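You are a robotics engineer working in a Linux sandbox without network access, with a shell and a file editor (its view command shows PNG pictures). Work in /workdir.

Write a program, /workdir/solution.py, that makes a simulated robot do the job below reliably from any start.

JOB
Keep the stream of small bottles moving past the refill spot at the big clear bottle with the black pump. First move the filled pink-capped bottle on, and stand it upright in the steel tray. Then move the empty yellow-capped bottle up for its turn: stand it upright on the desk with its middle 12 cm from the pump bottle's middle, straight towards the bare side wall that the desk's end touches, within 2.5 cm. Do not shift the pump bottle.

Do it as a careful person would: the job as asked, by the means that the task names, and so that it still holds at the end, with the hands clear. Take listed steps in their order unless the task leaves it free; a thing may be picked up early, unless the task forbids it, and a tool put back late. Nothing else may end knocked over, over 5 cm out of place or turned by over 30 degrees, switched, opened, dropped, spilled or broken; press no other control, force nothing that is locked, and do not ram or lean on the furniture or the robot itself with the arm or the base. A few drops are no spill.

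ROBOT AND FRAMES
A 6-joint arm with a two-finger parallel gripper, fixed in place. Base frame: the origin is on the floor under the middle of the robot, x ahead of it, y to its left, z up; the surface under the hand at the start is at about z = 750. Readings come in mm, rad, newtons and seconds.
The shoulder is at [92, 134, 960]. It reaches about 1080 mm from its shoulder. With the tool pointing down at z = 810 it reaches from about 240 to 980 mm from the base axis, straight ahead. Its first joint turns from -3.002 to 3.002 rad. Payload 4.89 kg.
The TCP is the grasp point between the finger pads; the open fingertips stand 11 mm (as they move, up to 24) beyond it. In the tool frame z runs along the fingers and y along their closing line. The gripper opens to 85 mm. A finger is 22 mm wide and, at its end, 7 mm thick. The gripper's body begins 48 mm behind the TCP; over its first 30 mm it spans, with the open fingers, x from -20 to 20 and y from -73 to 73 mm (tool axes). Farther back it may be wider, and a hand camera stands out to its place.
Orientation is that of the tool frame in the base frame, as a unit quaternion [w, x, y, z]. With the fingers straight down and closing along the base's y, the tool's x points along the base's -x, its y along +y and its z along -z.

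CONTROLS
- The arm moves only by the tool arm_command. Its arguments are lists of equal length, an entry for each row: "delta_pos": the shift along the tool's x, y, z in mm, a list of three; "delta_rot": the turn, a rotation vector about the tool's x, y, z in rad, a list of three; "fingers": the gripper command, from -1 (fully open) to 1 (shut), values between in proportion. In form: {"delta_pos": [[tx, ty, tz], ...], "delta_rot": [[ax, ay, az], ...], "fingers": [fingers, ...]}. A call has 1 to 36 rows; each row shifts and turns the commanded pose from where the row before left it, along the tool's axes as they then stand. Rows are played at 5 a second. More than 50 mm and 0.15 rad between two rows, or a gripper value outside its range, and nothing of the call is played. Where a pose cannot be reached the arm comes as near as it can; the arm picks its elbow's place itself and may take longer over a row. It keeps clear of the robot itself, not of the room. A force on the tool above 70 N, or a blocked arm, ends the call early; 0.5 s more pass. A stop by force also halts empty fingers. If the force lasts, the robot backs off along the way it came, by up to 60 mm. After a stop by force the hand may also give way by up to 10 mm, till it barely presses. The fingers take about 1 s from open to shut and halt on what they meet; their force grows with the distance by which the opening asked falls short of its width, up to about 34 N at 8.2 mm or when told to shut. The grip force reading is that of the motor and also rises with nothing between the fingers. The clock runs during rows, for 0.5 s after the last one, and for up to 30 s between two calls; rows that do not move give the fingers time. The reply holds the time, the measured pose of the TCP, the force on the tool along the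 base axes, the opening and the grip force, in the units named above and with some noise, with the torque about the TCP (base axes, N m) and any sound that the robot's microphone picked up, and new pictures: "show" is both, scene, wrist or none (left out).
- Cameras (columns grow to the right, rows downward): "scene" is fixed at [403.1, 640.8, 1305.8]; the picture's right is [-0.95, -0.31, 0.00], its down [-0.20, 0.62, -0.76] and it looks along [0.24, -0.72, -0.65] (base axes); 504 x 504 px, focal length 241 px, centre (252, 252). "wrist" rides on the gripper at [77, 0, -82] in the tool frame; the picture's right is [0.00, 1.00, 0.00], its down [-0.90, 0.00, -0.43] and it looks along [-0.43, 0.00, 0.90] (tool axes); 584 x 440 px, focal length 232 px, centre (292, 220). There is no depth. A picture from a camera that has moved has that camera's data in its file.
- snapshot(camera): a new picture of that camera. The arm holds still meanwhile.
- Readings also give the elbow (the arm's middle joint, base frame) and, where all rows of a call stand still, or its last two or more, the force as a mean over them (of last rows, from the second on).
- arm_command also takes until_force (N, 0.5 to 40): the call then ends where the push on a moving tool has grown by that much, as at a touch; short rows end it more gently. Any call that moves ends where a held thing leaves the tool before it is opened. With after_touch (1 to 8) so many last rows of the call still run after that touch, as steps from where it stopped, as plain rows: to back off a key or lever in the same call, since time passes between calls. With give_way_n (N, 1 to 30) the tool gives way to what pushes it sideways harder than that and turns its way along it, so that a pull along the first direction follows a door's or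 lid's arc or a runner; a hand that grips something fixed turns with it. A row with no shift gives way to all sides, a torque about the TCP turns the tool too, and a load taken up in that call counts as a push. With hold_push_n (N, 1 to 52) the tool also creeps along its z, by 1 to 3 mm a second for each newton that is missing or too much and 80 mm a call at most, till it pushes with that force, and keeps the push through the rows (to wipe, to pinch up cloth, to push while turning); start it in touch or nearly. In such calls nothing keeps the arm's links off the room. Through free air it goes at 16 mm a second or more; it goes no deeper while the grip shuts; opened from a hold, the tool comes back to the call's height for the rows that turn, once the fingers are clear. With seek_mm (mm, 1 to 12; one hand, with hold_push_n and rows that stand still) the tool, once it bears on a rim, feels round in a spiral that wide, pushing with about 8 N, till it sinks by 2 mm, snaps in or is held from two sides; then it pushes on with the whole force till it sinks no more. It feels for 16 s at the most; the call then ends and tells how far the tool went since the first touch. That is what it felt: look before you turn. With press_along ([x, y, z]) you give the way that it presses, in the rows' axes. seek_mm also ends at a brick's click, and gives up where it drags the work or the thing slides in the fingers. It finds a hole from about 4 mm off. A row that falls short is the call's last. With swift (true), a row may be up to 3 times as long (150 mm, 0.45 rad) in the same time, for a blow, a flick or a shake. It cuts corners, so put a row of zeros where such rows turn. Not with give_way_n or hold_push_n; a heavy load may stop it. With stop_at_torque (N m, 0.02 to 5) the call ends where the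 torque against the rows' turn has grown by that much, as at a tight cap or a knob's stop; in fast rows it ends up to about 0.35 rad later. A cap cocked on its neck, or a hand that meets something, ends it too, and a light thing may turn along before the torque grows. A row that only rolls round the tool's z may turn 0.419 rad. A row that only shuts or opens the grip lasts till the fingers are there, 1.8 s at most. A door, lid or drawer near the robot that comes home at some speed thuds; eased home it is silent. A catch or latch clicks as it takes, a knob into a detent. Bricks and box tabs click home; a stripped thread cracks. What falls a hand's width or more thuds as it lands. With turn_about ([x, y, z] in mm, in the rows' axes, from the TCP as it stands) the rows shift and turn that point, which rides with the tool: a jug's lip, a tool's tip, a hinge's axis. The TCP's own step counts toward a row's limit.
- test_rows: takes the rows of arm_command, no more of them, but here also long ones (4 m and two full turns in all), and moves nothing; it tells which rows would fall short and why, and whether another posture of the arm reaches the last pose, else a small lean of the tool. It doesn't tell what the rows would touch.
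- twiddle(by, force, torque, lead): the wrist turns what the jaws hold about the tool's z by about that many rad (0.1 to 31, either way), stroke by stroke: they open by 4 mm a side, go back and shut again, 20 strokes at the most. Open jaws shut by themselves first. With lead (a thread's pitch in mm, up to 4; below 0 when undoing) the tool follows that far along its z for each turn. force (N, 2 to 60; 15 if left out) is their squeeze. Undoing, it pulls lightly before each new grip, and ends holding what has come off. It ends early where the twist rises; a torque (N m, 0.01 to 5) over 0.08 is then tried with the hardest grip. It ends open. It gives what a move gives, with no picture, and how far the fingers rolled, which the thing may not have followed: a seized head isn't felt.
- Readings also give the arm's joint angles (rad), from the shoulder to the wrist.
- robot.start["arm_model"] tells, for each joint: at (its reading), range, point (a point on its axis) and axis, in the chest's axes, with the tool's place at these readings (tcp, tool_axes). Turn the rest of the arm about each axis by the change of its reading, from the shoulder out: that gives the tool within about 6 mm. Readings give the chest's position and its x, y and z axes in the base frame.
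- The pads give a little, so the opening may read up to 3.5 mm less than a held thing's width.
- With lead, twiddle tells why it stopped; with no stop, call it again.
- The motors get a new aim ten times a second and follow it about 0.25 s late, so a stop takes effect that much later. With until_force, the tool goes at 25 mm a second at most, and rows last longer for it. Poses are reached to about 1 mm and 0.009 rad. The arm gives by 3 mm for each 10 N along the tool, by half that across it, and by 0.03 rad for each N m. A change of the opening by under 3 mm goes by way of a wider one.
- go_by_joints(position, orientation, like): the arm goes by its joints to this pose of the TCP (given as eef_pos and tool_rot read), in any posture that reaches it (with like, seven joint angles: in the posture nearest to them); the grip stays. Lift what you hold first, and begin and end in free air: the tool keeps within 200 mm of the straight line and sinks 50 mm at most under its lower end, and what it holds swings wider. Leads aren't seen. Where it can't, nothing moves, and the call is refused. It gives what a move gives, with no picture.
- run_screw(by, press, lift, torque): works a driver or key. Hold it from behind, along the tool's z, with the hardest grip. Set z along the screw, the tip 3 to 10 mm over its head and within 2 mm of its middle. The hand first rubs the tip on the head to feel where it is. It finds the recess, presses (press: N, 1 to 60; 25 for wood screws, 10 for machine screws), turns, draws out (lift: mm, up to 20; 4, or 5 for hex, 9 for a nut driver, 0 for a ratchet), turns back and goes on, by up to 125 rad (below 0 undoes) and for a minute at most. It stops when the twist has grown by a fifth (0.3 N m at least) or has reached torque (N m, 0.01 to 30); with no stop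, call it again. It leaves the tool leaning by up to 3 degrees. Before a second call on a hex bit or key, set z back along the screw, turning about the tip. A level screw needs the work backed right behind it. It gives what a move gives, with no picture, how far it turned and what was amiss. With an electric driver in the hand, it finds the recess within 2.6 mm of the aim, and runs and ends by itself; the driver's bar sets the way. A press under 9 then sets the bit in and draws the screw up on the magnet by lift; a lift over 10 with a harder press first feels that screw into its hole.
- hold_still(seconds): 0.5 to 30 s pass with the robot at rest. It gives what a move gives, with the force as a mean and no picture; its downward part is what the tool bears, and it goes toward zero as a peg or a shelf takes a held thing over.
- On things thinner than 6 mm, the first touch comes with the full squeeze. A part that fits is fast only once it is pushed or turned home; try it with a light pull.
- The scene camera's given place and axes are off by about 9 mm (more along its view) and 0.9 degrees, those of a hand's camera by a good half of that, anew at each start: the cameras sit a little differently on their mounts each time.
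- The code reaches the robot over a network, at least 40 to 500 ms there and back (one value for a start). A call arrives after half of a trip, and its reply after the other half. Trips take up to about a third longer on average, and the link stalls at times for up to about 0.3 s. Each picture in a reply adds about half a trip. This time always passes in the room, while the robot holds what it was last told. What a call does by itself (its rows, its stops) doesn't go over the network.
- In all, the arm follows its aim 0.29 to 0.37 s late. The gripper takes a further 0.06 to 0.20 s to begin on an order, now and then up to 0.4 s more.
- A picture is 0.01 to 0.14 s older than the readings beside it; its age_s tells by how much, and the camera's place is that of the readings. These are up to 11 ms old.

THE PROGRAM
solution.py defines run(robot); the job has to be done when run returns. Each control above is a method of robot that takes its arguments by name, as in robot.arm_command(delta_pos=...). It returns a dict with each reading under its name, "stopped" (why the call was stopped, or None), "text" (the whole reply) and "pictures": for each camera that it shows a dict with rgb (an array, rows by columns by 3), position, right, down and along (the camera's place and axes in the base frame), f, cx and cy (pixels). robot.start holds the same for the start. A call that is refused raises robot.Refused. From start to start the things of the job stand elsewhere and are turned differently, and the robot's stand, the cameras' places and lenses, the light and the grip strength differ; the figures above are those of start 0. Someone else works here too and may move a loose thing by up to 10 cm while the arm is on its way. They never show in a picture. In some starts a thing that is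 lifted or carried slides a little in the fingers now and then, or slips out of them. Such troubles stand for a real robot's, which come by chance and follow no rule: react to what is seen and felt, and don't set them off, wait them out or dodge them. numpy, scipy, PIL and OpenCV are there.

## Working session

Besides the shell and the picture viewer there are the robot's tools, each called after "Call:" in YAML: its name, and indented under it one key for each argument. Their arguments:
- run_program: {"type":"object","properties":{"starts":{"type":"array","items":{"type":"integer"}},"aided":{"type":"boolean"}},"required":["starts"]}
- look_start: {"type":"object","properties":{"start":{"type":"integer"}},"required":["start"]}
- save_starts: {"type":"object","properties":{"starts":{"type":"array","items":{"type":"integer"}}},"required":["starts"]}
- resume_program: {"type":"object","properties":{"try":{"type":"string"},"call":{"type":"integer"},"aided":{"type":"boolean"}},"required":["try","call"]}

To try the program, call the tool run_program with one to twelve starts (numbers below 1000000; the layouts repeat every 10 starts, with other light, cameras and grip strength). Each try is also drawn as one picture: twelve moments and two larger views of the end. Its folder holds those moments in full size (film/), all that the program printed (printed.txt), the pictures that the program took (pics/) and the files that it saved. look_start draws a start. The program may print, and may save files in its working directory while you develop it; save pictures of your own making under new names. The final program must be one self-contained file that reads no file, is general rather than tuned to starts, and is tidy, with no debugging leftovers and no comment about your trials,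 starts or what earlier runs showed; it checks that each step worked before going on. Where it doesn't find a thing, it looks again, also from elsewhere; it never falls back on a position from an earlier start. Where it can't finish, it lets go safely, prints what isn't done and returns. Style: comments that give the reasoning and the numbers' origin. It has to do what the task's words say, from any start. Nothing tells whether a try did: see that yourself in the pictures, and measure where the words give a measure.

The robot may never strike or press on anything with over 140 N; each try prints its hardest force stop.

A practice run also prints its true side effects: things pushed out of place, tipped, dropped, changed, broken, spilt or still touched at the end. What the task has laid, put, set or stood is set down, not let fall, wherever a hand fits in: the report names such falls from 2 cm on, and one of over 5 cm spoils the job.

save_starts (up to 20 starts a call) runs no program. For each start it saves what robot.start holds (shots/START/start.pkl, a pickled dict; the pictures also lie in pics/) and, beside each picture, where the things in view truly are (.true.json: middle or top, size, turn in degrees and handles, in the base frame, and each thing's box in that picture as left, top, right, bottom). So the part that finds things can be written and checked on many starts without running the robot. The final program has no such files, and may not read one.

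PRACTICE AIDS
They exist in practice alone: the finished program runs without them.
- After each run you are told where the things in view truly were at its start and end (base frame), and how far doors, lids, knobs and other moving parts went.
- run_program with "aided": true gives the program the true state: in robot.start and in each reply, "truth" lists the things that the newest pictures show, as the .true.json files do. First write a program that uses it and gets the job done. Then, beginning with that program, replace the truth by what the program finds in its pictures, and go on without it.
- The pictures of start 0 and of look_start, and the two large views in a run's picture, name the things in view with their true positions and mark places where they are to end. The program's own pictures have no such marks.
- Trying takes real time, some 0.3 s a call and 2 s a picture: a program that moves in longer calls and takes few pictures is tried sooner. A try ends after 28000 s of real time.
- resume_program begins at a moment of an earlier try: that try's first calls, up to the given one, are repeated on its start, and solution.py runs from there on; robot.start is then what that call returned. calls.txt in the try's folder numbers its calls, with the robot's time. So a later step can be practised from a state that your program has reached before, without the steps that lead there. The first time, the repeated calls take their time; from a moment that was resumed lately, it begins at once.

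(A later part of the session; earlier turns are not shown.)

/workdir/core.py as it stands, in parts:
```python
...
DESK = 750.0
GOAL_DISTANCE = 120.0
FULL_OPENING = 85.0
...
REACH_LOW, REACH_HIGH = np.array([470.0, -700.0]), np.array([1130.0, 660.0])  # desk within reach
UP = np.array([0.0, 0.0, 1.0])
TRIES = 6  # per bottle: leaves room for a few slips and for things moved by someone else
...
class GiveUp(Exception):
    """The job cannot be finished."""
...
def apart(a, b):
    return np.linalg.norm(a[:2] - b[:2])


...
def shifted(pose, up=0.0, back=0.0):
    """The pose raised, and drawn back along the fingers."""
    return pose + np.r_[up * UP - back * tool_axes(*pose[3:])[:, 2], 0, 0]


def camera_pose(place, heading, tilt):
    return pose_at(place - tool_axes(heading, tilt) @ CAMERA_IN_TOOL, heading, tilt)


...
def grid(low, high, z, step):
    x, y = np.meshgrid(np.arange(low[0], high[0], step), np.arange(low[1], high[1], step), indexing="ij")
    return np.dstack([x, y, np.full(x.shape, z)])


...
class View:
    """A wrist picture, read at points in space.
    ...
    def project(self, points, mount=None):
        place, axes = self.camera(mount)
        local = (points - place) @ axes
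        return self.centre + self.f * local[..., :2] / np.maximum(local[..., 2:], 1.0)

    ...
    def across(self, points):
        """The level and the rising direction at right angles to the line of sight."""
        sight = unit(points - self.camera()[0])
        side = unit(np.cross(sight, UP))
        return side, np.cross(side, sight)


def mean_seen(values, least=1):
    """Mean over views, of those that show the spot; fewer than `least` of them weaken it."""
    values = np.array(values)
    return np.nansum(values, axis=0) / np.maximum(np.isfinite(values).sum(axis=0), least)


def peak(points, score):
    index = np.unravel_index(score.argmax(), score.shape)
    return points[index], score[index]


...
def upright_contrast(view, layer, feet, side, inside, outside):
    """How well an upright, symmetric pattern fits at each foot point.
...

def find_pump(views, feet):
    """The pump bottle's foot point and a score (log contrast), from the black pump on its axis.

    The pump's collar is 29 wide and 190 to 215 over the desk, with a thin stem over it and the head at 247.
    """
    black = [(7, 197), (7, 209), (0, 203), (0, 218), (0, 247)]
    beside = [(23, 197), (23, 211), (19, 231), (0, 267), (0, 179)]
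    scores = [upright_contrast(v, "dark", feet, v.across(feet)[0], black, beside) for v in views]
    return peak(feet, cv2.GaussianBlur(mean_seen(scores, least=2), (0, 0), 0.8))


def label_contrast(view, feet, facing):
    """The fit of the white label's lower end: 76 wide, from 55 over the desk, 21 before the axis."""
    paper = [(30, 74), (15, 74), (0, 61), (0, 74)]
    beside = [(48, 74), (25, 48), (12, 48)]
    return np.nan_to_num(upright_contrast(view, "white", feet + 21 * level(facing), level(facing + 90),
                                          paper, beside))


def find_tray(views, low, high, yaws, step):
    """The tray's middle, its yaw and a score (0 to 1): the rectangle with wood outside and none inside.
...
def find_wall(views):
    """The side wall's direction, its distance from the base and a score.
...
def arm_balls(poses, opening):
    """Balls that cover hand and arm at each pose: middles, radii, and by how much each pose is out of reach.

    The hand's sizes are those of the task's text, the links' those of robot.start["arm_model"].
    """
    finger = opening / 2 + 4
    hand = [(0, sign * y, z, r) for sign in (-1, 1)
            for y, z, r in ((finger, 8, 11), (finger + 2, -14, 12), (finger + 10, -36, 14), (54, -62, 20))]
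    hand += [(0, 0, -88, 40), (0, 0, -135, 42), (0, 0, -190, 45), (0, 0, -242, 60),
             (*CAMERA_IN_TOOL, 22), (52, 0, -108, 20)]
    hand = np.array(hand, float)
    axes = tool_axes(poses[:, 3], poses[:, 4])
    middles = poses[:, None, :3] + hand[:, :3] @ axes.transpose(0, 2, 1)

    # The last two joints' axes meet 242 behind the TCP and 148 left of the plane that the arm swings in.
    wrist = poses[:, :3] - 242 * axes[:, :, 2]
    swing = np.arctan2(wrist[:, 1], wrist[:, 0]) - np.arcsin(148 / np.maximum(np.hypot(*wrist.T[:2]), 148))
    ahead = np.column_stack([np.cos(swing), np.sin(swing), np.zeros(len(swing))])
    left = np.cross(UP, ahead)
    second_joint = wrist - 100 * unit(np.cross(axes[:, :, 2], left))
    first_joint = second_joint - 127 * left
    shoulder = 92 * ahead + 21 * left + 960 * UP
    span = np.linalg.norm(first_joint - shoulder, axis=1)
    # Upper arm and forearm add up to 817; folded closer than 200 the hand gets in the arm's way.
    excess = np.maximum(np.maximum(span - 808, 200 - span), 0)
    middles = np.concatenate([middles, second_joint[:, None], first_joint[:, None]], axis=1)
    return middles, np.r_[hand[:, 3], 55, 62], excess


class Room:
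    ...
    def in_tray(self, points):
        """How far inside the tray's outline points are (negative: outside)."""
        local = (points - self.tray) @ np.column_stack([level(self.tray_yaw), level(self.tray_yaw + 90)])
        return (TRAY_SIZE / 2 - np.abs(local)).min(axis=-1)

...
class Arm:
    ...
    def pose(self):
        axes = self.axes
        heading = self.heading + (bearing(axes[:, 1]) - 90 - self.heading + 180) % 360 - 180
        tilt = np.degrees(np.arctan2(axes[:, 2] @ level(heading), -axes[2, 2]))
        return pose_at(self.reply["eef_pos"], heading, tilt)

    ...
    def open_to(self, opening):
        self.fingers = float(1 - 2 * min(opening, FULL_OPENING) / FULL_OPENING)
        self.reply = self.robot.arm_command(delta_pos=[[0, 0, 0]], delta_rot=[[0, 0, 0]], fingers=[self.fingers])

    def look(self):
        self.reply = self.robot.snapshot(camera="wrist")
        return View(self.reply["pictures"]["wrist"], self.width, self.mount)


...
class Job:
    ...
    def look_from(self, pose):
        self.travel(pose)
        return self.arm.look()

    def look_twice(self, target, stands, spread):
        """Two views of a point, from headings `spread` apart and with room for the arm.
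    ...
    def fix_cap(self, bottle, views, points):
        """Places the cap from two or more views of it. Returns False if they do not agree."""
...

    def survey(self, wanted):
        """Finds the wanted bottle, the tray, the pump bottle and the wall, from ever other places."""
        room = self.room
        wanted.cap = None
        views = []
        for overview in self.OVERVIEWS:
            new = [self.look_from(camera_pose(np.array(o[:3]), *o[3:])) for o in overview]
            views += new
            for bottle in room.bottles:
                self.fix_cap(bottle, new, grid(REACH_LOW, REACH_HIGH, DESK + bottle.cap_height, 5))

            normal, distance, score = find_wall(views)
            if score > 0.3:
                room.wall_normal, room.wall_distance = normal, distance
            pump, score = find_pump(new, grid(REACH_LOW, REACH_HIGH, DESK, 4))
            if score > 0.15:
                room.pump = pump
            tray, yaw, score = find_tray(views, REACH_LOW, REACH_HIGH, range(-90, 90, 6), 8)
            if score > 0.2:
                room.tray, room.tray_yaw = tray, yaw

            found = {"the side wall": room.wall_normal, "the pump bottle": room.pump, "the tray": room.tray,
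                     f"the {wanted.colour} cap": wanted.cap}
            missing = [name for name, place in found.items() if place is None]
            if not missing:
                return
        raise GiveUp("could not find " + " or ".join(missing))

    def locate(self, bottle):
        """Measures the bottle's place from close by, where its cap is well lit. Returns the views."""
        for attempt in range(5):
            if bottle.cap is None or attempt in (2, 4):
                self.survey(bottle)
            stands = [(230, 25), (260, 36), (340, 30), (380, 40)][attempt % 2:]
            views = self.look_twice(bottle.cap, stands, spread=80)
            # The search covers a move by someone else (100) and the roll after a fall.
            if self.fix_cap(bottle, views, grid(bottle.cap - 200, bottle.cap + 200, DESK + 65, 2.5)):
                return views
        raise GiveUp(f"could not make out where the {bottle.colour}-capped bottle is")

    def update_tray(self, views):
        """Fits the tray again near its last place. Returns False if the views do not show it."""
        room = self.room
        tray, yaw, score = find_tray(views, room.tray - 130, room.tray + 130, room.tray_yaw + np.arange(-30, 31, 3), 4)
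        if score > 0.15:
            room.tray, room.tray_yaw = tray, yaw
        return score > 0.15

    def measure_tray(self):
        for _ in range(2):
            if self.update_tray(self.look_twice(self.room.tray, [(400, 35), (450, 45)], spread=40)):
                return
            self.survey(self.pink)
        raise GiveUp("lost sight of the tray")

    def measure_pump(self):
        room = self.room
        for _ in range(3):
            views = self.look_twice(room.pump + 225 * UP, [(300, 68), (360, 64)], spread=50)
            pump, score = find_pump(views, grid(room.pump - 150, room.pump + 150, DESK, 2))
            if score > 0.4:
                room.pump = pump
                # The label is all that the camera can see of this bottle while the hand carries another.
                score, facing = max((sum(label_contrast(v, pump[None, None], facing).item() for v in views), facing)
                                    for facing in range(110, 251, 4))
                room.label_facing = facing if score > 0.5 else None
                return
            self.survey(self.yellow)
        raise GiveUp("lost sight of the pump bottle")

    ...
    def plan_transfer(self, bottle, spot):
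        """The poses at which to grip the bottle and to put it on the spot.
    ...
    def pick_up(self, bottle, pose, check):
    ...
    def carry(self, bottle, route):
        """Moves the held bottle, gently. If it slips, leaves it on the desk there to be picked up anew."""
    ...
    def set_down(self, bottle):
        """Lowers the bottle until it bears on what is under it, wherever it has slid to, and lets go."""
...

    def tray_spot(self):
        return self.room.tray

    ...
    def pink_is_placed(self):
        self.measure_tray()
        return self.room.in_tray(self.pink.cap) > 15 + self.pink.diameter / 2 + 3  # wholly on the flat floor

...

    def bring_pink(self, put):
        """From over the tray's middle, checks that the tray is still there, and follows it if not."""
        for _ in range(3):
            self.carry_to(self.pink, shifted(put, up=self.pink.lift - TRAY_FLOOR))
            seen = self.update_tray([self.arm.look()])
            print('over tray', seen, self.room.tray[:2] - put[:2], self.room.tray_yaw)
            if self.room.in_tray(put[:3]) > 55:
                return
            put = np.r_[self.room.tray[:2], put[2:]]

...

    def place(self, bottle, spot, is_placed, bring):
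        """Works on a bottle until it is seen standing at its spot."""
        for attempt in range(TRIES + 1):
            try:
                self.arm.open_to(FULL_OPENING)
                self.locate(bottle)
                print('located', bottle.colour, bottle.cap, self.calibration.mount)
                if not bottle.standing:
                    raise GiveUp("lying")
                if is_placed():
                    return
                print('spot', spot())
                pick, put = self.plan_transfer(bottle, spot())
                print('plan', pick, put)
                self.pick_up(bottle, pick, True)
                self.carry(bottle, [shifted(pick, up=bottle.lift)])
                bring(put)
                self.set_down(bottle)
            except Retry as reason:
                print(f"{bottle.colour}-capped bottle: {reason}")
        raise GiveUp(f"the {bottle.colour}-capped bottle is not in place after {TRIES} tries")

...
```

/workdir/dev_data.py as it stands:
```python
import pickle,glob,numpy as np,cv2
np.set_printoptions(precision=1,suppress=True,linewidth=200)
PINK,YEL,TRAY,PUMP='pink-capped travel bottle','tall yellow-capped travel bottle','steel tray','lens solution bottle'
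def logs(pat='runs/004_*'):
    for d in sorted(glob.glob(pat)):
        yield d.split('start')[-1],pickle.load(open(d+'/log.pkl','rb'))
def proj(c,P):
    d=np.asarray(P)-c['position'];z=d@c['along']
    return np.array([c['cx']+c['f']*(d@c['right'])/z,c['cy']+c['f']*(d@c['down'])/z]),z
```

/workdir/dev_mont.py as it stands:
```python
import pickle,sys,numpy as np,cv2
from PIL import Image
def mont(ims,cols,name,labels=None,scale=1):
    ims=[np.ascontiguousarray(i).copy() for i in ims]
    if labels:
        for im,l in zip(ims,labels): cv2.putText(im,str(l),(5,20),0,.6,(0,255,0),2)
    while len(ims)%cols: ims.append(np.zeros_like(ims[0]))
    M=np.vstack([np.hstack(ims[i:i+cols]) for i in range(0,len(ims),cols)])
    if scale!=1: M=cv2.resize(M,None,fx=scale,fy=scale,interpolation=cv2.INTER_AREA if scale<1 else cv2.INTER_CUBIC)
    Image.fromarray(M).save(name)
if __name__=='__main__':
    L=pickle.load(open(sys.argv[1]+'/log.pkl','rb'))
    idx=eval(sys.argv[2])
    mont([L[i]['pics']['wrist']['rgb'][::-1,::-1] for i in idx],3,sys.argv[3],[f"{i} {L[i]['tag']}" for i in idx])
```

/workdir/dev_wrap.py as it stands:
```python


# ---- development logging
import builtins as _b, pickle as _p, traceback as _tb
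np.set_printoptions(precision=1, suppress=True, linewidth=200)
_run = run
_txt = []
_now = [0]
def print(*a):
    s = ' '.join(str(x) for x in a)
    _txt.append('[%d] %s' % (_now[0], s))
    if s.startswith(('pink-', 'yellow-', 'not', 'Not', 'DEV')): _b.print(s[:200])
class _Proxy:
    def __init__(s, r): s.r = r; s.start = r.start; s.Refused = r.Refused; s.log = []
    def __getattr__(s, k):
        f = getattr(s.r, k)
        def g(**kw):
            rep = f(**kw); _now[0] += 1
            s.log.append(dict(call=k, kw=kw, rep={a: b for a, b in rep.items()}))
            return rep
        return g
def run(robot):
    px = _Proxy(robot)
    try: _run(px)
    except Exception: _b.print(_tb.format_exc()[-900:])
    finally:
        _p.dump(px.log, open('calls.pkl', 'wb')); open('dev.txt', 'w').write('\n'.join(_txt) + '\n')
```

```bash
cd /workdir && python - <<'E'
s=open('core.py').read()
s=s.replace('''        self.reply = self.robot.snapshot(camera="wrist")
        return View(self.reply["pictures"]["wrist"], self.width, self.mount)''','''        return View(self.robot.snapshot(camera="wrist")["pictures"]["wrist"], self.width, self.mount)''')
s=s.replace("span - 808","span - 795")
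open('core.py','w').write(s)
E
cat > dev_t6.py <<'E'
from dev_data import *
from dev_mont import mont
from core import *
ims=[];lab=[]
for n,L in logs():
    T=np.array(L[3]['truth'][PUMP]['centre'])
    if n not in('9','1','5','17'): continue
    for i in (1,2,3,13,14):
        v=View(L[i]['pics']['wrist'],L[i]['width'],np.zeros(6))
        foot=np.r_[T[:2],DESK];side=v.across(foot)[0]
        a,h=np.meshgrid(np.arange(-80,80,.75),np.arange(300,-20,-.75))
        px=v.project(foot+a[...,None]*side+h[...,None]*UP).astype(np.float32)
        ims.append(cv2.remap(L[i]['pics']['wrist']['rgb'],px,None,cv2.INTER_LINEAR));lab.append(f'{n}:{i}')
mont(ims,10,'pics/pump_rect.png',lab,0.9)
E
python dev_t6.py
```

```text
(no output)
```

View /workdir/pics/pump_rect.png

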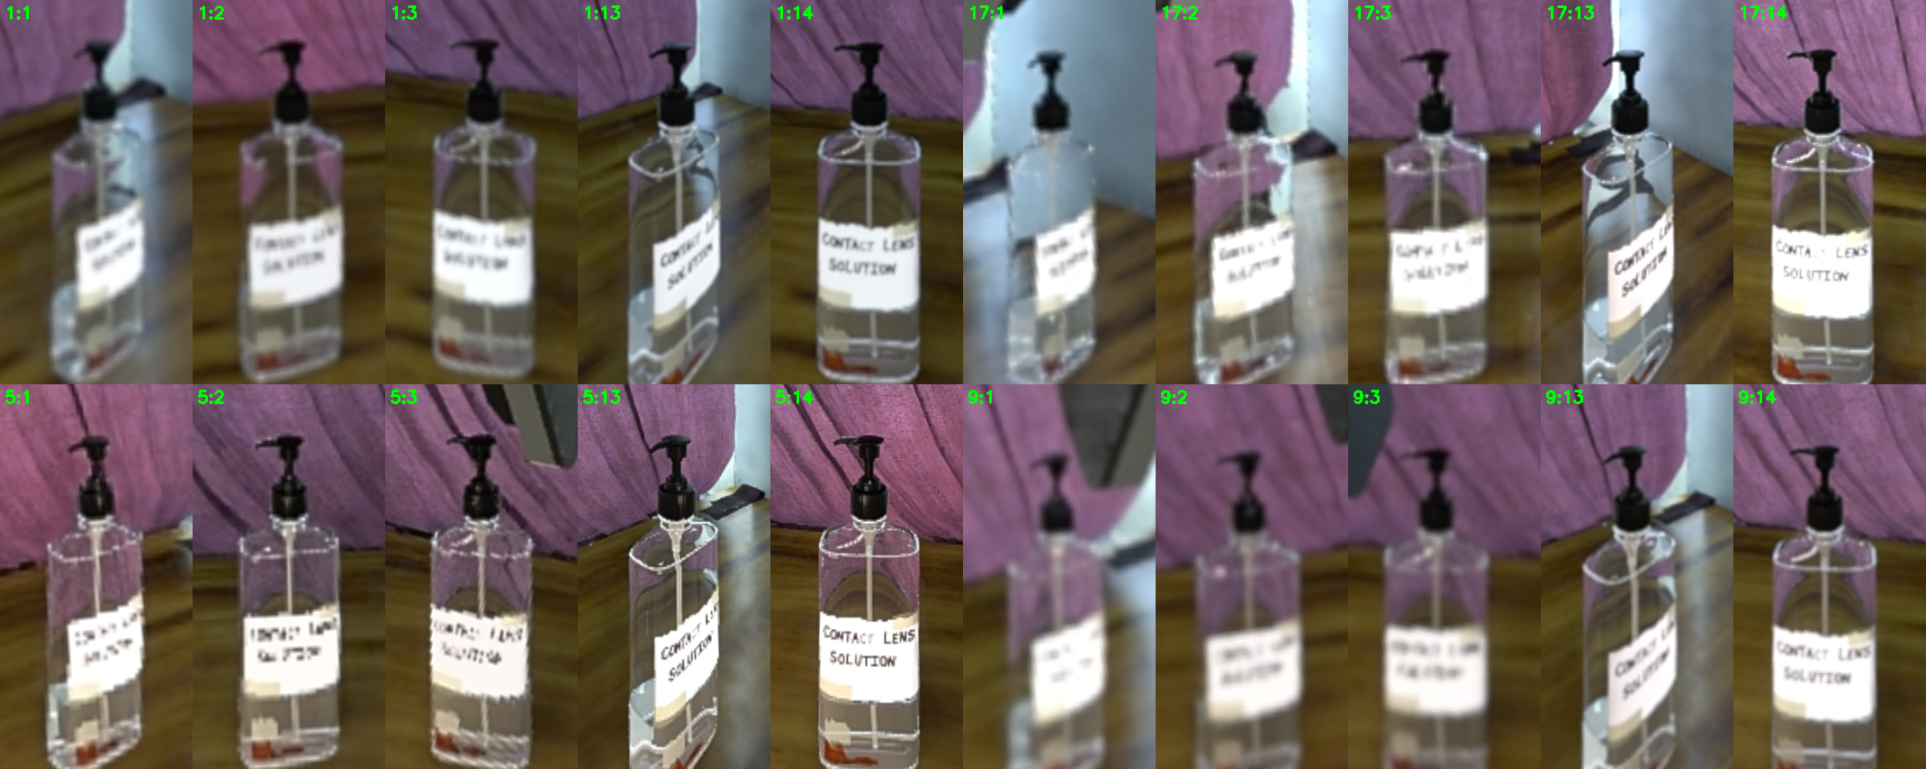

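```bash
cd /workdir && cat > dev_t7.py <<'E'
from dev_data import *
import core,time
from core import *
def pump_map(views,feet,black,beside,sig):
    s=[upright_contrast(v,"dark",feet,v.across(feet)[0],black,beside) for v in views]
    return cv2.GaussianBlur(mean_seen(s,least=2),(0,0),sig)
def lab_map(views,feet):
    s=[upright_contrast(v,"white",feet,v.across(feet)[0],[(4,80),(4,110)],[(14,160),(14,25)]) for v in views]
    return cv2.GaussianBlur(mean_seen(s,least=2),(0,0),1)
tol=([(7, 197), (7, 209), (0, 203), (0, 218), (0, 247)],[(23, 197), (23, 211), (19, 231), (0, 267), (0, 179)])
tight=([(9,196),(9,210),(0,203),(0,220),(0,231),(5,247)],[(21,197),(21,211),(15,231),(0,264),(0,180)])
for n,L in logs():
    T=np.array(L[3]['truth'][PUMP]['centre'])
    class R: start=None
    job=Job(R)
    V=lambda idx:[View(L[i]['pics']['wrist'],L[i]['width'],job.calibration.mount) for i in idx]
    new=V((1,2,3));s='%-3s'%n
    for b,nm in((job.pink,PINK),(job.yellow,YEL)):
        ok=job.fix_cap(b,new,grid(REACH_LOW,REACH_HIGH,DESK+b.cap_height,5))
    feet=grid(REACH_LOW,REACH_HIGH,DESK,4)
    far=np.linalg.norm(feet[...,:2]-T[:2],axis=-1)>60
    lm=lab_map(new,feet)
    for t in (tol,tight):
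        pm=pump_map(new,feet,*t,.8)
        for m in (pm,pm+np.clip(lm,0,2*np.maximum(pm,0))):
            p,sc=peak(feet,m*~far);s+=' |%s %.2f/%.2f'%((p-T)[:2],sc,m[far].max())
    for b,nm,idx in((job.pink,PINK,(4,5)),(job.yellow,YEL,(15,16))):
        ok=job.fix_cap(b,V(idx),grid(b.cap-200,b.cap+200,DESK+65,2.5))
    feet=grid(T-150.5,T+150,DESK,2);vs=V((13,14))
    far=np.linalg.norm(feet[...,:2]-T[:2],axis=-1)>60
    lm=lab_map(vs,feet)
    for t in (tol,tight):
      for sg in (.8,2):
        pm=pump_map(vs,feet,*t,sg)
        p,sc=peak(feet,pm);s+=' ||%s %.2f/%.2f'%((p-T)[:2],sc,pm[far].max())
    print(s)
E
python dev_t7.py
```

```text
1   |[ 4. -4.] 0.44/0.08 |[-8.  0.] 0.83/0.08 |[ 8. -4.] 0.21/0.01 |[-4.  0.] 0.40/0.01 ||[ 5.5 -0.5] 1.18/0.20 ||[ 1.5 -0.5] 0.98/0.17 ||[ 1.5 -0.5] 0.95/-0.03 ||[ 1.5 -0.5] 0.58/-0.06
10  |[8. 1.] 0.86/0.16 |[-4.  5.] 0.99/0.16 |[8. 1.] 0.44/0.02 |[0. 5.] 0.45/0.02 ||[-4.5  1.5] 1.62/0.14 ||[-0.5 -0.5] 1.37/0.11 ||[-0.5 -0.5] 1.30/0.02 ||[-0.5 -0.5] 0.80/-0.01
11  |[0. 0.] 0.42/0.16 |[-12.   0.] 0.77/0.16 |[4. 0.] 0.28/0.02 |[-12.   4.] 0.43/0.02 ||[ 1.5 -0.5] 1.08/0.20 ||[ 1.5 -0.5] 0.89/0.13 ||[-0.5 -0.5] 1.00/-0.02 ||[ 1.5 -0.5] 0.58/-0.05
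12  |[2. 2.] 0.92/0.12 |[-2.  2.] 1.28/0.12 |[2. 2.] 0.54/0.02 |[-2.  2.] 0.90/0.02 ||[ 1.5 -0.5] 1.05/0.18 ||[-0.5 -0.5] 0.86/0.12 ||[-0.5 -0.5] 0.89/-0.01 ||[ 1.5 -0.5] 0.52/-0.03
17  |[0. 2.] 0.59/0.11 |[-8.  2.] 1.06/0.11 |[-8.  6.] 0.47/0.01 |[-8.  6.] 0.97/0.01 ||[-0.5 -2.5] 1.57/0.19 ||[-0.5 -0.5] 1.37/0.14 ||[-0.5 -0.5] 1.40/0.01 ||[-0.5 -0.5] 0.89/-0.02
2   |[-2.  2.] 1.30/0.25 |[-6.  2.] 1.50/0.25 |[2. 2.] 0.93/0.01 |[-6.  2.] 1.04/0.01 ||[-4.5 -0.5] 1.34/0.22 ||[-2.5  1.5] 1.17/0.14 ||[-2.5  1.5] 1.28/-0.00 ||[-0.5  1.5] 0.81/-0.02
3   |[-2. -2.] 0.63/0.08 |[-10.  -2.] 1.16/0.08 |[-2. -2.] 0.34/0.02 |[-6. -2.] 0.80/0.02 ||[ 7.5 -2.5] 1.47/0.23 ||[ 1.5 -0.5] 1.22/0.16 ||[ 1.5 -0.5] 1.24/-0.03 ||[ 1.5 -0.5] 0.81/-0.06
4   |[4. 3.] 1.26/0.07 |[-8.  7.] 1.34/0.07 |[4. 3.] 0.87/0.01 |[4. 3.] 0.87/0.01 ||[-2.5 -0.5] 1.66/0.26 ||[-2.5  1.5] 1.46/0.19 ||[-2.5  1.5] 1.53/0.01 ||[-0.5 -0.5] 0.98/-0.03
5   |[ 6. -2.] 0.78/0.17 |[-2.  2.] 0.95/0.17 |[ 6. -2.] 0.33/0.02 |[-6. -2.] 0.66/0.02 ||[ 5.5 -0.5] 1.16/0.21 ||[ 3.5 -0.5] 0.97/0.16 ||[ 1.5 -0.5] 1.12/-0.03 ||[1.5 1.5] 0.72/-0.05
6   |[-2.  3.] 0.78/0.12 |[-10.   3.] 1.15/0.12 |[-2.  3.] 0.53/0.02 |[-6.  3.] 0.89/0.02 ||[ 3.5 -2.5] 1.44/0.19 ||[ 1.5 -0.5] 1.21/0.12 ||[ 1.5 -0.5] 1.23/-0.00 ||[ 1.5 -0.5] 0.79/-0.02
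8   |[ 0. -2.] 0.86/0.13 |[-4. -2.] 1.16/0.13 |[ 4. -2.] 0.69/0.01 |[ 0. -2.] 0.75/0.01 ||[ 5.5 -0.5] 1.30/0.24 ||[ 1.5 -0.5] 1.08/0.18 ||[ 1.5 -0.5] 1.20/-0.04 ||[ 1.5 -0.5] 0.77/-0.08
9   |[-20.   6.] 0.17/0.27 |[-20.   6.] 0.50/0.27 |[-12.   6.] 0.18/0.07 |[-12.   6.] 0.55/0.07 ||[ 3.5 -0.5] 1.29/0.19 ||[ 1.5 -0.5] 1.10/0.14 ||[ 1.5 -0.5] 1.07/-0.01 ||[ 1.5 -0.5] 0.68/-0.02
```

```bash
cd /workdir && python - <<'E'
s=open('core.py').read()
a=s.index('def find_pump(views, feet):'); b=s.index('def label_contrast')
s=s[:a]+'''def find_pump(views, feet):
    """The pump bottle's foot point and a score (log contrast), from the black pump on its axis.

    The pump's collar is 29 wide and 190 to 215 over the desk, with a thin stem over it and the head at 247.
    The white label below it, from 55 to 130, trebles the score: dark folds in the curtain have none.
    """
    def contrast(layer, inside, outside):
        return mean_seen([upright_contrast(v, layer, feet, v.across(feet)[0], inside, outside) for v in views], 2)

    pump = contrast("dark", [(9, 196), (9, 210), (0, 203), (0, 220), (0, 231), (5, 247)],
                    [(21, 197), (21, 211), (15, 231), (0, 264), (0, 180)])
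    label = contrast("white", [(4, 80), (4, 110)], [(14, 160), (14, 25)])
    return peak(feet, cv2.GaussianBlur(pump * (1 + 2 * np.clip(label / 0.3, 0, 1)), (0, 0), 1))


'''+s[b:]
s=s.replace('''            if score > 0.15:
                room.pump = pump''','''            if score > 0.2:
                room.pump = pump''')
s=s.replace('''            if score > 0.4:
                room.pump = pump''','''            if score > 0.6:
                room.pump = pump''')
a=s.index('    def survey(self, wanted):'); b=s.index('    def locate(self, bottle):')
s=s[:a]+'''    def missing(self, bottle):
        """The names of what a step with this bottle needs and has not been found."""
        room = self.room
        places = {"the side wall": room.wall_normal, "the pump bottle": room.pump, "the tray": room.tray,
                  f"the {bottle.colour} cap": bottle.cap}
        return [name for name, place in places.items() if place is None]

    def survey(self, wanted):
        """Finds the wanted bottle, the tray, the pump bottle and the wall, from ever other places."""
        room = self.room
        views = []
        wanted.cap = None
        for overview in self.OVERVIEWS:
            new = [self.look_from(camera_pose(np.array(o[:3]), *o[3:])) for o in overview]
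            views += new
            for bottle in room.bottles:
                self.fix_cap(bottle, new, grid(REACH_LOW, REACH_HIGH, DESK + bottle.cap_height, 5))

            normal, distance, score = find_wall(views)
            if score > 0.3:
                room.wall_normal, room.wall_distance = normal, distance
            pump, score = find_pump(new, grid(REACH_LOW, REACH_HIGH, DESK, 4))
            print('survey pump', pump, score)
            if score > 0.2:
                room.pump = pump
            tray, yaw, score = find_tray(views, REACH_LOW, REACH_HIGH, range(-90, 90, 6), 8)
            print('survey tray', tray, yaw, score, 'caps', self.pink.cap, self.yellow.cap)
            if score > 0.2:
                room.tray, room.tray_yaw = tray, yaw
            if not self.missing(wanted):
                return
        raise GiveUp("could not find " + " or ".join(self.missing(wanted)))

'''+s[b:]
s=s.replace('''    def measure_tray(self):
        for _ in range(2):
            if self.update_tray(self.look_twice(self.room.tray, [(400, 35), (450, 45)], spread=40)):
                return
''','''    def measure_tray(self):
        """Returns the pink bottle's spot: the tray's middle."""
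        for _ in range(2):
            if self.update_tray(self.look_twice(self.room.tray, [(400, 35), (450, 45)], spread=40)):
                return self.room.tray
''')
s=s.replace('''    def measure_pump(self):
        room = self.room''','''    def measure_pump(self):
        """Returns the yellow bottle's spot, between pump bottle and wall."""
        room = self.room''')
s=s.replace('''                room.label_facing = facing if score > 0.5 else None
                return
''','''                room.label_facing = facing if score > 0.5 else None
                return pump + GOAL_DISTANCE * room.wall_normal
''')
s=s.replace('''            pump, score = find_pump(views, grid(room.pump - 150, room.pump + 150, DESK, 2))
''','''            pump, score = find_pump(views, grid(room.pump - 150, room.pump + 150, DESK, 2))
            print('near pump', pump, score)
''')
s=s.replace('''        tray, yaw, score = find_tray(views, room.tray - 130, room.tray + 130, room.tray_yaw + np.arange(-30, 31, 3), 4)
''','''        tray, yaw, score = find_tray(views, room.tray - 130, room.tray + 130, room.tray_yaw + np.arange(-30, 31, 3), 4)
        print('near tray', tray, yaw, score)
''')
a=s.index('    def tray_spot(self):'); b=s.index('    def bring_pink(self, put):')
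s=s[:a]+'''    def pink_is_placed(self, _spot):
        return self.room.in_tray(self.pink.cap) > 15 + self.pink.diameter / 2 + 3  # wholly on the flat floor

    def yellow_is_placed(self, spot):
        return apart(self.yellow.cap, spot) < 12  # half of what is allowed

'''+s[b:]
a=s.index('    def place(self, bottle, spot, is_placed, bring):')
s=s[:a]+'''    def place(self, bottle, measure_spot, is_placed, bring):
        """Works on a bottle until it is seen standing at its spot."""
        last_seen = None
        for tries_left in range(TRIES, -1, -1):
            try:
                self.arm.open_to(FULL_OPENING)
                if self.missing(bottle):
                    self.survey(bottle)
                spot = measure_spot()
                self.locate(bottle)
                print('located', bottle.colour, bottle.cap, 'spot', spot, self.calibration.mount)
                if bottle.standing and is_placed(spot):
                    return
                if not tries_left:
                    break
                if not bottle.standing:
                    raise GiveUp("lying")
                # Seen at the same place twice running, it needs no last look, which shade may have spoilt.
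                confirmed = last_seen is not None and apart(last_seen, bottle.cap) < 4
                last_seen = bottle.cap
                pick, put = self.plan_transfer(bottle, spot)
                print('plan', pick, put)
                self.pick_up(bottle, pick, check=not confirmed)
                self.carry(bottle, [shifted(pick, up=bottle.lift)])
                bring(put)
                self.set_down(bottle)
            except Retry as reason:
                print(f"{bottle.colour}-capped bottle: {reason}")
        raise GiveUp(f"the {bottle.colour}-capped bottle is not in place after {TRIES} tries")

    def all_stayed(self):
        """A last overview, which also takes the hand well clear. Its places are good to about 12 mm."""
        def places():
            return [self.pink.cap, self.yellow.cap, self.room.tray, self.room.pump]

        before = places()
        self.pink.cap = None
        self.survey(self.yellow)
        print('final', [None if new is None else new - old for old, new in zip(before, places())])
        return all(new is not None and np.linalg.norm(new - old) < 20 for old, new in zip(before, places()))

    def work(self):
        for second_round in (False, True):
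            self.place(self.pink, self.measure_tray, self.pink_is_placed, self.bring_pink)
            self.place(self.yellow, self.measure_pump, self.yellow_is_placed, self.bring_yellow)
            if second_round or self.all_stayed():
                return
            print('DEV second round')


def run(robot):
    job = Job(robot)
    try:
        job.work()
        print("done")
    except (GiveUp, Retry) as reason:
        print("not done:", reason)
'''
open('core.py','w').write(s)
E
python dev_t5.py | grep -v '^\[' | sed 's/.*wall/wall/' | cut -c1-200; cat core.py dev_wrap.py > solution.py
```

```text
wall -89.5 -548 0.72 pump [-4.  0.] 0.25 tray [-6. -8.] -6 0.38 t3.2 1[-1.2  0. ] 1[-0.9  0.1] pump [ 1.5 -0.5] 0.89 over [ 2. -2.] -3 0.43
wall -89.5 -546 0.68 pump [0. 5.] 0.37 tray [6. 5.] -6 0.52 t3.0 1[-0.4  0.3] 1[-0.5  0.1] pump [-6.5  1.5] 1.82 over [ 2. -2.] -3 0.33
wall -90.0 -550 0.80 pump [-8.  4.] 0.33 tray [-6.  0.] -6 0.40 t3.3 1[-1.3  0.5] 1[-0.5  0.2] pump [-0.5 -0.5] 0.94 over [ 6. -2.] 0 0.43
wall -90.0 -496 0.83 pump [-2.  2.] 0.94 tray [4. 2.] -6 0.33 t3.2 1[-0.9  0.1] 1[-0.8  0.4] pump [-6.5 -0.5] 1.12 over [2. 2.] 0 0.42
wall -89.5 -546 0.77 pump [-8.  6.] 1.14 tray [-6. -2.] 0 0.54 t3.8 1[-1.1  0.4] 1[-0.6  0.2] pump [-8.5  1.5] 1.40 over [ 2. -2.] 0 0.36
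wall -90.0 -500 0.85 pump [-6.  2.] 1.36 tray [-4.  2.] -6 0.45 t4.0 1[-1.   0.8] 1[-0.9  1.3] pump [-10.5  -0.5] 1.22 over [ 2. -2.] -3 0.41
wall -89.5 -502 0.83 pump [-6. -2.] 0.76 tray [ -4. -10.] -6 0.37 t4.2 1[ 0.  -0.3] 1[0.2 0.1] pump [-6.5 -0.5] 1.29 over [6. 2.] 0 0.40
wall -89.5 -548 0.78 pump [-4.  7.] 0.88 tray [-2.  3.] -6 0.60 t4.5 1[-0.4  0.7] 1[-0.3  0.5] pump [-2.5  1.5] 1.45 over [ 2. -2.] -3 0.33
wall -89.5 -502 0.83 pump [-2. -2.] 0.59 tray [ -4. -10.] -6 0.35 t4.6 1[-0.1 -0.1] 1[0.3 0.1] pump [-6.5  1.5] 1.07 over [ 2. -2.] 0 0.38
wall -89.5 -596 0.74 pump [-6.  3.] 1.12 tray [ 4. -1.] -6 0.40 t4.7 1[-0.7 -0.2] 1[-0.9  0.5] pump [-8.5 -0.5] 1.57 over [ 2. -2.] -6 0.38
wall -90.5 -504 0.84 pump [ 0. -2.] 0.83 tray [ 6. -2.] -6 0.47 t4.7 1[-0.1  1. ] 1[0.2 0.5] pump [-6.5 -0.5] 1.17 over [ 6. -2.] 0 0.41
wall -89.5 -598 0.73 pump [-12.   6.] 0.45 tray [-6. -6.] -6 0.48 t4.1 1[-1.1  0.3] 1[-0.7  0.4] pump [ 1.5 -0.5] 1.01 over [ 2. -2.] 0 0.34
```

Call:
run_program:
  starts: [0]
  aided: true

```text
start 0: the program ran to its end; ended at 251 s after 124 calls; force stops 0; side effects: none; picture: runs/006_start0/film.png
truly, at the start (base frame, mm): pink-capped travel bottle middle [700.0, -111.0, 790.0], turned -90.0 degrees; steel tray top [800.0, 119.0, 753.0], turned -2.0 degrees; tall yellow-capped travel bottle middle [600.0, -497.0, 797.0], turned -79.0 degrees; desk top top [860.0, -20.0, 750.0], turned -90.0 degrees; lens solution bottle middle [858.0, -277.0, 856.0], turned -83.0 degrees; bottle cap middle [700.0, -111.0, 824.0], turned -90.0 degrees; steel tray middle [800.0, 119.0, 759.0], turned 0.0 degrees; pump head middle [858.0, -275.0, 998.0], slid to -0.0 (shut 0.0, open 13.0); screw pump middle [858.0, -277.0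, 865.0], turned -83.0 degrees
truly, at the end (base frame, mm): pink-capped travel bottle middle [804.0, 119.0, 794.0], turned -73.0 degrees; steel tray top [800.0, 119.0, 753.0], turned -2.0 degrees; tall yellow-capped travel bottle middle [861.0, -398.0, 797.0], turned 120.0 degrees; desk top top [860.0, -20.0, 750.0], turned -90.0 degrees; lens solution bottle middle [858.0, -277.0, 856.0], turned -83.0 degrees; pump head middle [858.0, -275.0, 998.0], slid to -0.0 (shut 0.0, open 13.0); screw pump middle [858.0, -277.0, 865.0], turned -83.0 degrees; yellow flip lid middle [861.0, -398.0, 850.0], turned to -0.0 degrees (shut 0.0, open 150.0); bottle cap middle [861.0, -398.0, 837.0], turned 120.0 degrees; curtain tie-back middle [1174.0, -480.0, 755.0]
truly, parts that move: pump head slides from 0 (shut) to 13 (open) mm: -0 at the start, -0 to -0 on the way, -0 at the end; pink flip lid turns from 0 (shut) to 150 (open) degrees: -0 at the start, -0 to -0 on the way, -0 at the end; yellow flip lid turns from 0 (shut) to 150 (open) degrees: -0 at the start, -0 to -0 on the way, -0 at the end
yellow-capped bottle: the pump bottle is not where it was
yellow-capped bottle: the pump bottle is not where it was
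yellow-capped bottle: the pump bottle is not where it was
not done: the arm was stopped on its way (None)
```

```bash
cd /workdir && cat runs/006_start0/dev.txt; cat > dev_calls.py <<'E'
import pickle,sys,numpy as np
from core import *
np.set_printoptions(precision=1,suppress=True,linewidth=200)
L=pickle.load(open(sys.argv[1]+'/calls.pkl','rb'))
lo,hi=(int(sys.argv[2]),int(sys.argv[3])) if len(sys.argv)>2 else (0,999)
class R: start=None
arm=Arm(R,None)
for i,e in enumerate(L,1):
    r=e['rep']
    if 'eef_pos' in r: arm.reply=r;arm.heading=arm.pose[3]
    if not lo<=i<=hi: continue
    if 'eef_pos' not in r: print(i,e['call']);continue
    extra=[l for l in r['text'].split('\n') if l.split(':')[0] not in r or l.startswith('stopped')]
    print(i,e['call'][:4],len(e['kw'].get('fingers',[])),'t%.0f'%r['time'],arm.pose,'w',r['width'],'F',r['contact_force'],r['stopped'],extra, np.round(r['joint angles'],2).tolist() if '-q' in sys.argv else '')
E
python dev_calls.py runs/006_start0 100 130 -q
```

```text
[7] survey pump [ 858. -276.  750.] 0.47039596417585156
[7] survey tray [806. 116. 768.] 6 0.51423365 caps [ 706.1 -109.5  825.3] [ 603.3 -498.7  838.3]
[11] near tray [804. 118. 768.] 0 0.6957604
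[15] located pink [ 699.8 -111.   826.3] spot [804. 118. 768.] [ 3.9  0.4 -6.9 -0.  -0.  -0. ]
[15] plan [ 699.8 -111.   797.    -9.    40. ] [804.  118.  800.    8.3  40. ]
[18] pre 1.0115193351401695
[23] near tray [834. 120. 768.] 0 0.27025682
[23] over tray True [30.  2.] 0
[24] down 1.8999999999999773 27.6
[31] near tray [800. 118. 768.] 0 0.6932547
[35] located pink [803.8 118.6 828.5] spot [800. 118. 768.] [ 4.2 -0.5 -7.6 -0.  -0.  -0. ]
[40] near pump [ 858. -276.  750.] 1.1016352606988589
[44] located yellow [ 600.7 -495.2  839.8] spot [ 859. -396.  750.] [ 4.2 -0.7 -7.8 -0.  -0.  -0. ]
[44] plan [ 600.7 -495.2  810.   -69.5   40. ] [ 859.  -396.   810.    10.3   40. ]
[47] pre 2.510925996255338
[52] label [-4.  8.  0.] 0.06301495 186
[53] down 0.6000000000000227 34.3
[55] yellow-capped bottle: the pump bottle is not where it was
[60] near pump [ 860. -278.  750.] 1.0800973646684215
[64] located yellow [ 733.1 -419.6  838.5] spot [ 861. -398.  750.] [ 4.1 -0.5 -7.7 -0.  -0.  -0. ]
[64] plan [ 733.1 -419.6  810.   -29.8   40. ] [ 861.  -398.   810.    10.2   40. ]
[67] pre 3.3570043383782675
[72] label [-16.   2.   0.] 0.05641534 186
[73] down -0.5 34.8
[75] yellow-capped bottle: the pump bottle is not where it was
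[80] near pump [ 856. -276.  750.] 1.0750468747296955
[84] located yellow [ 732.6 -421.3  838.5] spot [ 857. -396.  750.] [ 4.  -0.4 -7.6 -0.  -0.  -0. ]
[84] plan [ 732.6 -421.3  810.   -29.9   40. ] [ 857.  -396.   810.    10.2   40. ]
[91] label [ 2. 11.  0.] 0.13302523 182
[92] down 0.10000000000002274 34.2
[94] yellow-capped bottle: the pump bottle is not where it was
[99] near pump [ 860. -278.  750.] 1.1483502953989515
[103] located yellow [ 731.  -419.3  838.3] spot [ 861. -398.  750.] [ 4.  -0.3 -7.5 -0.  -0.  -0. ]
[103] plan [ 731.  -419.3  810.   -29.8   40. ] [ 861.  -398.   810.    10.2   40. ]
[110] label [-4.  8.  0.] 0.2146535 186
[112] down -1.2999999999999545 34.3
[119] near pump [ 858. -278.  750.] 1.1168199251275335
[123] located yellow [ 861.2 -397.4  839. ] spot [ 859. -398.  750.] [ 3.9 -0.7 -7.7 -0.  -0.  -0. ]
[124] not done: the arm was stopped on its way (None)
100 arm_ 9 t203 [ 726.3 -410.3  975.5  -69.9    7.1] w 85.0 F [0.0, 1.1, -0.8] None [] [-0.7, 0.67, 0.0, 1.12, 1.91, 1.63, 0.51]
101 snapshot
102 arm_ 12 t207 [ 718.2 -421.3  976.6   10.1    6.7] w 84.7 F [0.2, 0.3, -0.7] None [] [-0.77, 0.68, 0.0, 1.1, 1.85, 1.48, -0.94]
103 snapshot
104 arm_ 8 t211 [ 692.1 -396.5  904.4  -29.7   40. ] w 84.7 F [0.3, -0.3, -0.3] None [] [-0.8, 0.58, 0.0, 1.82, 3.08, 1.39, -0.22]
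105 arm_ 1 t212 [ 692.  -396.5  904.6  -29.7   40. ] w 72.8 F [-0.6, 0.0, -0.5] None [] [-0.8, 0.58, 0.0, 1.82, 3.08, 1.39, -0.22]
106 arm_ 8 t215 [ 730.9 -418.9  809.5  -29.7   40. ] w 72.8 F [0.5, -0.1, -0.2] None [] [-0.78, 0.83, 0.0, 1.69, 3.19, 1.4, -0.2]
107 arm_ 1 t217 [ 730.8 -418.8  808.5  -29.7   40. ] w 34.3 F [0.2, 0.6, 0.2] None [] [-0.78, 0.83, 0.0, 1.69, 3.19, 1.4, -0.2]
108 arm_ 3 t219 [ 730.9 -419.4  835.5  -29.7   40. ] w 34.3 F [-0.7, -0.4, 0.0] None [] [-0.78, 0.78, 0.0, 1.69, 3.14, 1.4, -0.2]
109 arm_ 7 t221 [ 733.4 -421.6  835.     9.7   40. ] w 34.3 F [0.2, 1.1, 0.0] None [] [-0.91, 0.79, 0.0, 1.56, 2.73, 0.97, -0.96]
110 snapshot
111 arm_ 8 t225 [ 861.1 -397.4  834.6   10.3   39.9] w 34.3 F [0.2, 0.2, -0.2] None [] [-0.75, 0.97, 0.0, 1.2, 2.64, 1.03, -0.8]
112 arm_ 11 t228 [ 861.1 -397.6  808.7   10.3   39.9] w 34.3 F [-0.2, -0.3, 0.8] stopped in row 10: the force on the tool changed by as much as was asked; the commanded pose now lies on the row's line, as far along as the tool got ["stopped in row 10: the force on the tool changed by as much as was asked; the commanded pose now lies on the row's line, as far along as the tool got"] [-0.75, 1.01, 0.0, 1.2, 2.68, 1.03, -0.8]
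113 arm_ 1 t229 [ 861.2 -397.5  808.7   10.3   39.9] w 56.8 F [-0.2, -0.2, -0.2] None [] [-0.75, 1.01, 0.0, 1.2, 2.68, 1.03, -0.8]
114 arm_ 6 t232 [ 803.5 -408.4  877.2   10.3   39.9] w 56.8 F [0.9, -0.1, 0.8] None [] [-0.82, 0.82, 0.0, 1.37, 2.62, 1.0, -0.87]
115 arm_ 1 t234 [ 803.7 -408.3  877.2   10.3   39.9] w 84.8 F [0.1, -0.4, 0.0] None [] [-0.82, 0.82, 0.0, 1.37, 2.62, 1.0, -0.87]
116 arm_ 8 t236 [ 695.5 -284.7 1093.3    2.2   50.1] w 84.8 F [0.3, -0.5, -0.4] None [] [-0.83, 0.23, 0.0, 1.84, 2.72, 0.95, -0.65]
117 snapshot
118 arm_ 8 t240 [ 747.7 -154.7 1093.3  -48.    49.8] w 84.8 F [0.2, 0.8, 0.9] None [] [-0.27, 0.32, 0.0, 1.75, 2.85, 1.99, 0.39]
119 snapshot
120 arm_ 7 t243 [ 806.4 -342.9 1070.7  -44.7   12.1] w 84.8 F [0.1, 0.4, 0.9] None [] [-0.58, 0.7, 0.0, 0.88, 1.78, 1.61, 0.19]
121 snapshot
122 arm_ 13 t248 [ 851.8 -403.3  975.3   35.2    6.8] w 84.8 F [-0.8, 0.2, 0.0] None [] [-0.65, 1.09, 0.0, 0.34, 1.47, 1.46, -1.26]
123 snapshot
124 arm_ 24 t250 [ 846.2 -406.4 1019.3   35.1    7. ] w 84.8 F [-0.7, -0.3, -0.3] None [] [-0.66, 1.17, 0.0, 0.07, 1.27, 1.45, -1.27]
```

View /workdir/runs/006_start0/film.png

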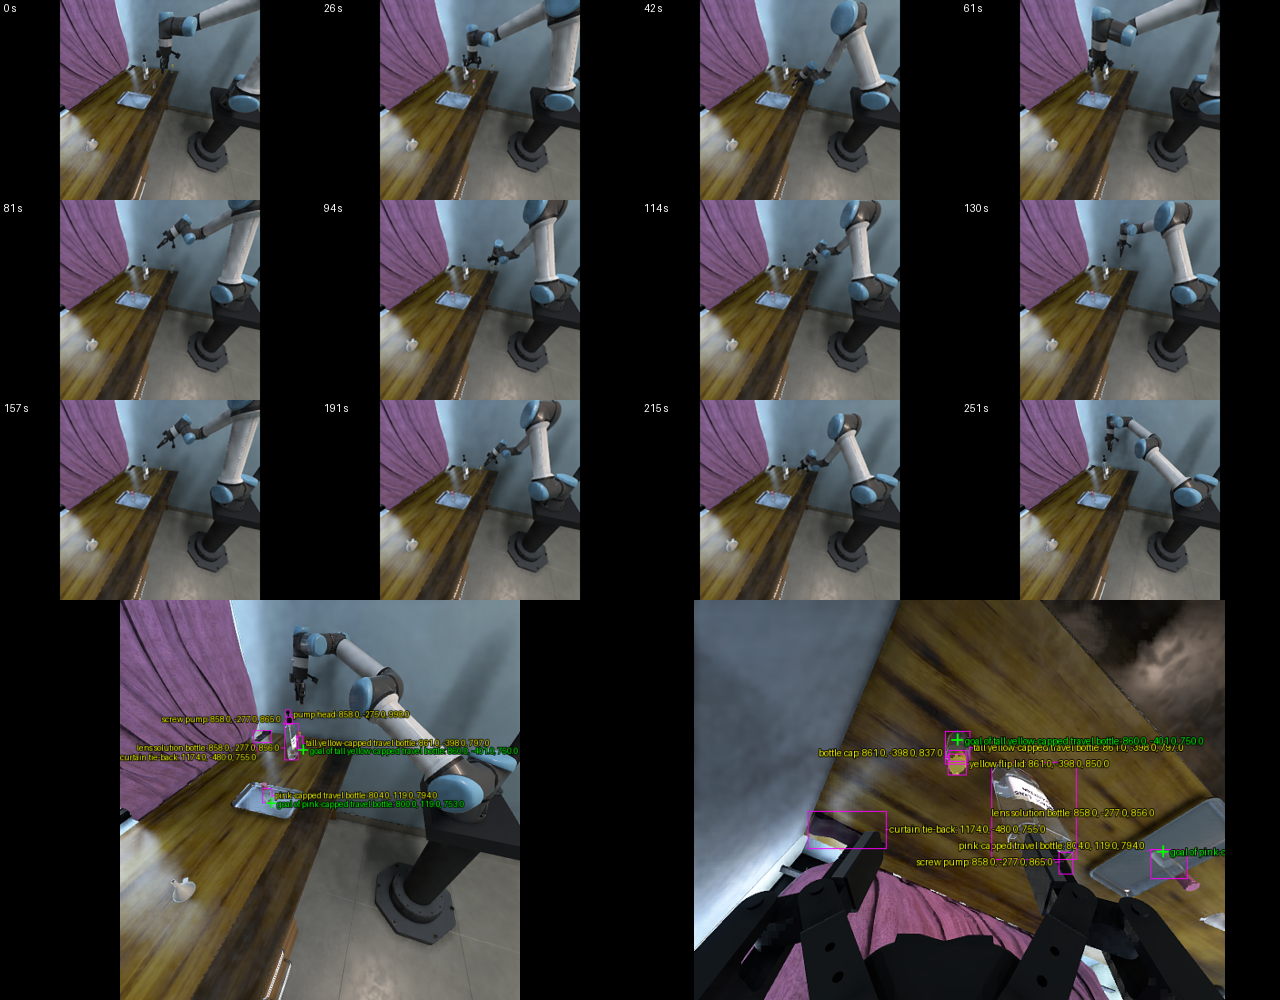

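```bash
cd /workdir && python - <<'E'
import pickle,numpy as np,glob
from dev_mont import mont
from core import *
for d in sorted(glob.glob('shots/*'),key=lambda d:int(d.split('/')[1]))[:20:2]:
    s=pickle.load(open(d+'/start.pkl','rb'));print(d,s['chest position'],s['arm_model']['point'][0],s['eef_pos'],s['arm_model']['point'][1])
L=pickle.load(open('runs/006_start0/calls.pkl','rb'))
ims=[L[i-1]['rep']['pictures']['wrist']['rgb'][::-1,::-1] for i in (52,23,47,38,40,33)]
mont(ims,3,'pics/m.png',(52,23,47,38,40,33))
E
```

```text
shots/0 [-0.2, -0.1, 960.1] [60.0, 0.0, 0.0] [560.0, 18.4, 1017.0] [92.0, 134.2, 0.0]
shots/2 [-0.2, 0.0, 960.0] [60.0, 0.0, 0.0] [481.0, -245.8, 985.8] [159.7, 95.4, 0.0]
shots/4 [0.1, 0.2, 960.1] [60.0, 0.0, 0.0] [413.2, 213.7, 966.2] [30.7, 134.9, 0.0]
shots/6 [-0.0, 0.0, 960.0] [60.0, 0.0, 0.0] [554.1, 105.8, 1015.7] [67.9, 137.8, 0.0]
shots/8 [0.1, 0.0, 960.1] [60.0, 0.0, 0.0] [352.5, -274.2, 989.8] [182.6, 63.4, 0.0]
shots/10 [0.0, 0.2, 960.0] [60.0, 0.0, 0.0] [513.8, -209.5, 1031.0] [149.2, 105.3, 0.0]
shots/12 [0.3, 0.0, 960.0] [60.0, 0.0, 0.0] [381.9, -299.4, 997.5] [180.3, 67.6, 0.0]
shots/14 [0.2, -0.1, 960.0] [60.0, 0.0, 0.0] [417.2, 251.6, 1027.4] [19.0, 131.8, 0.0]
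shots/16 [-0.1, -0.0, 959.8] [60.0, 0.0, 0.0] [606.2, -149.4, 1058.6] [126.9, 120.7, 0.0]
shots/18 [-0.0, 0.0, 960.0] [60.0, 0.0, 0.0] [610.1, 33.7, 1038.4] [85.3, 135.7, 0.0]
```

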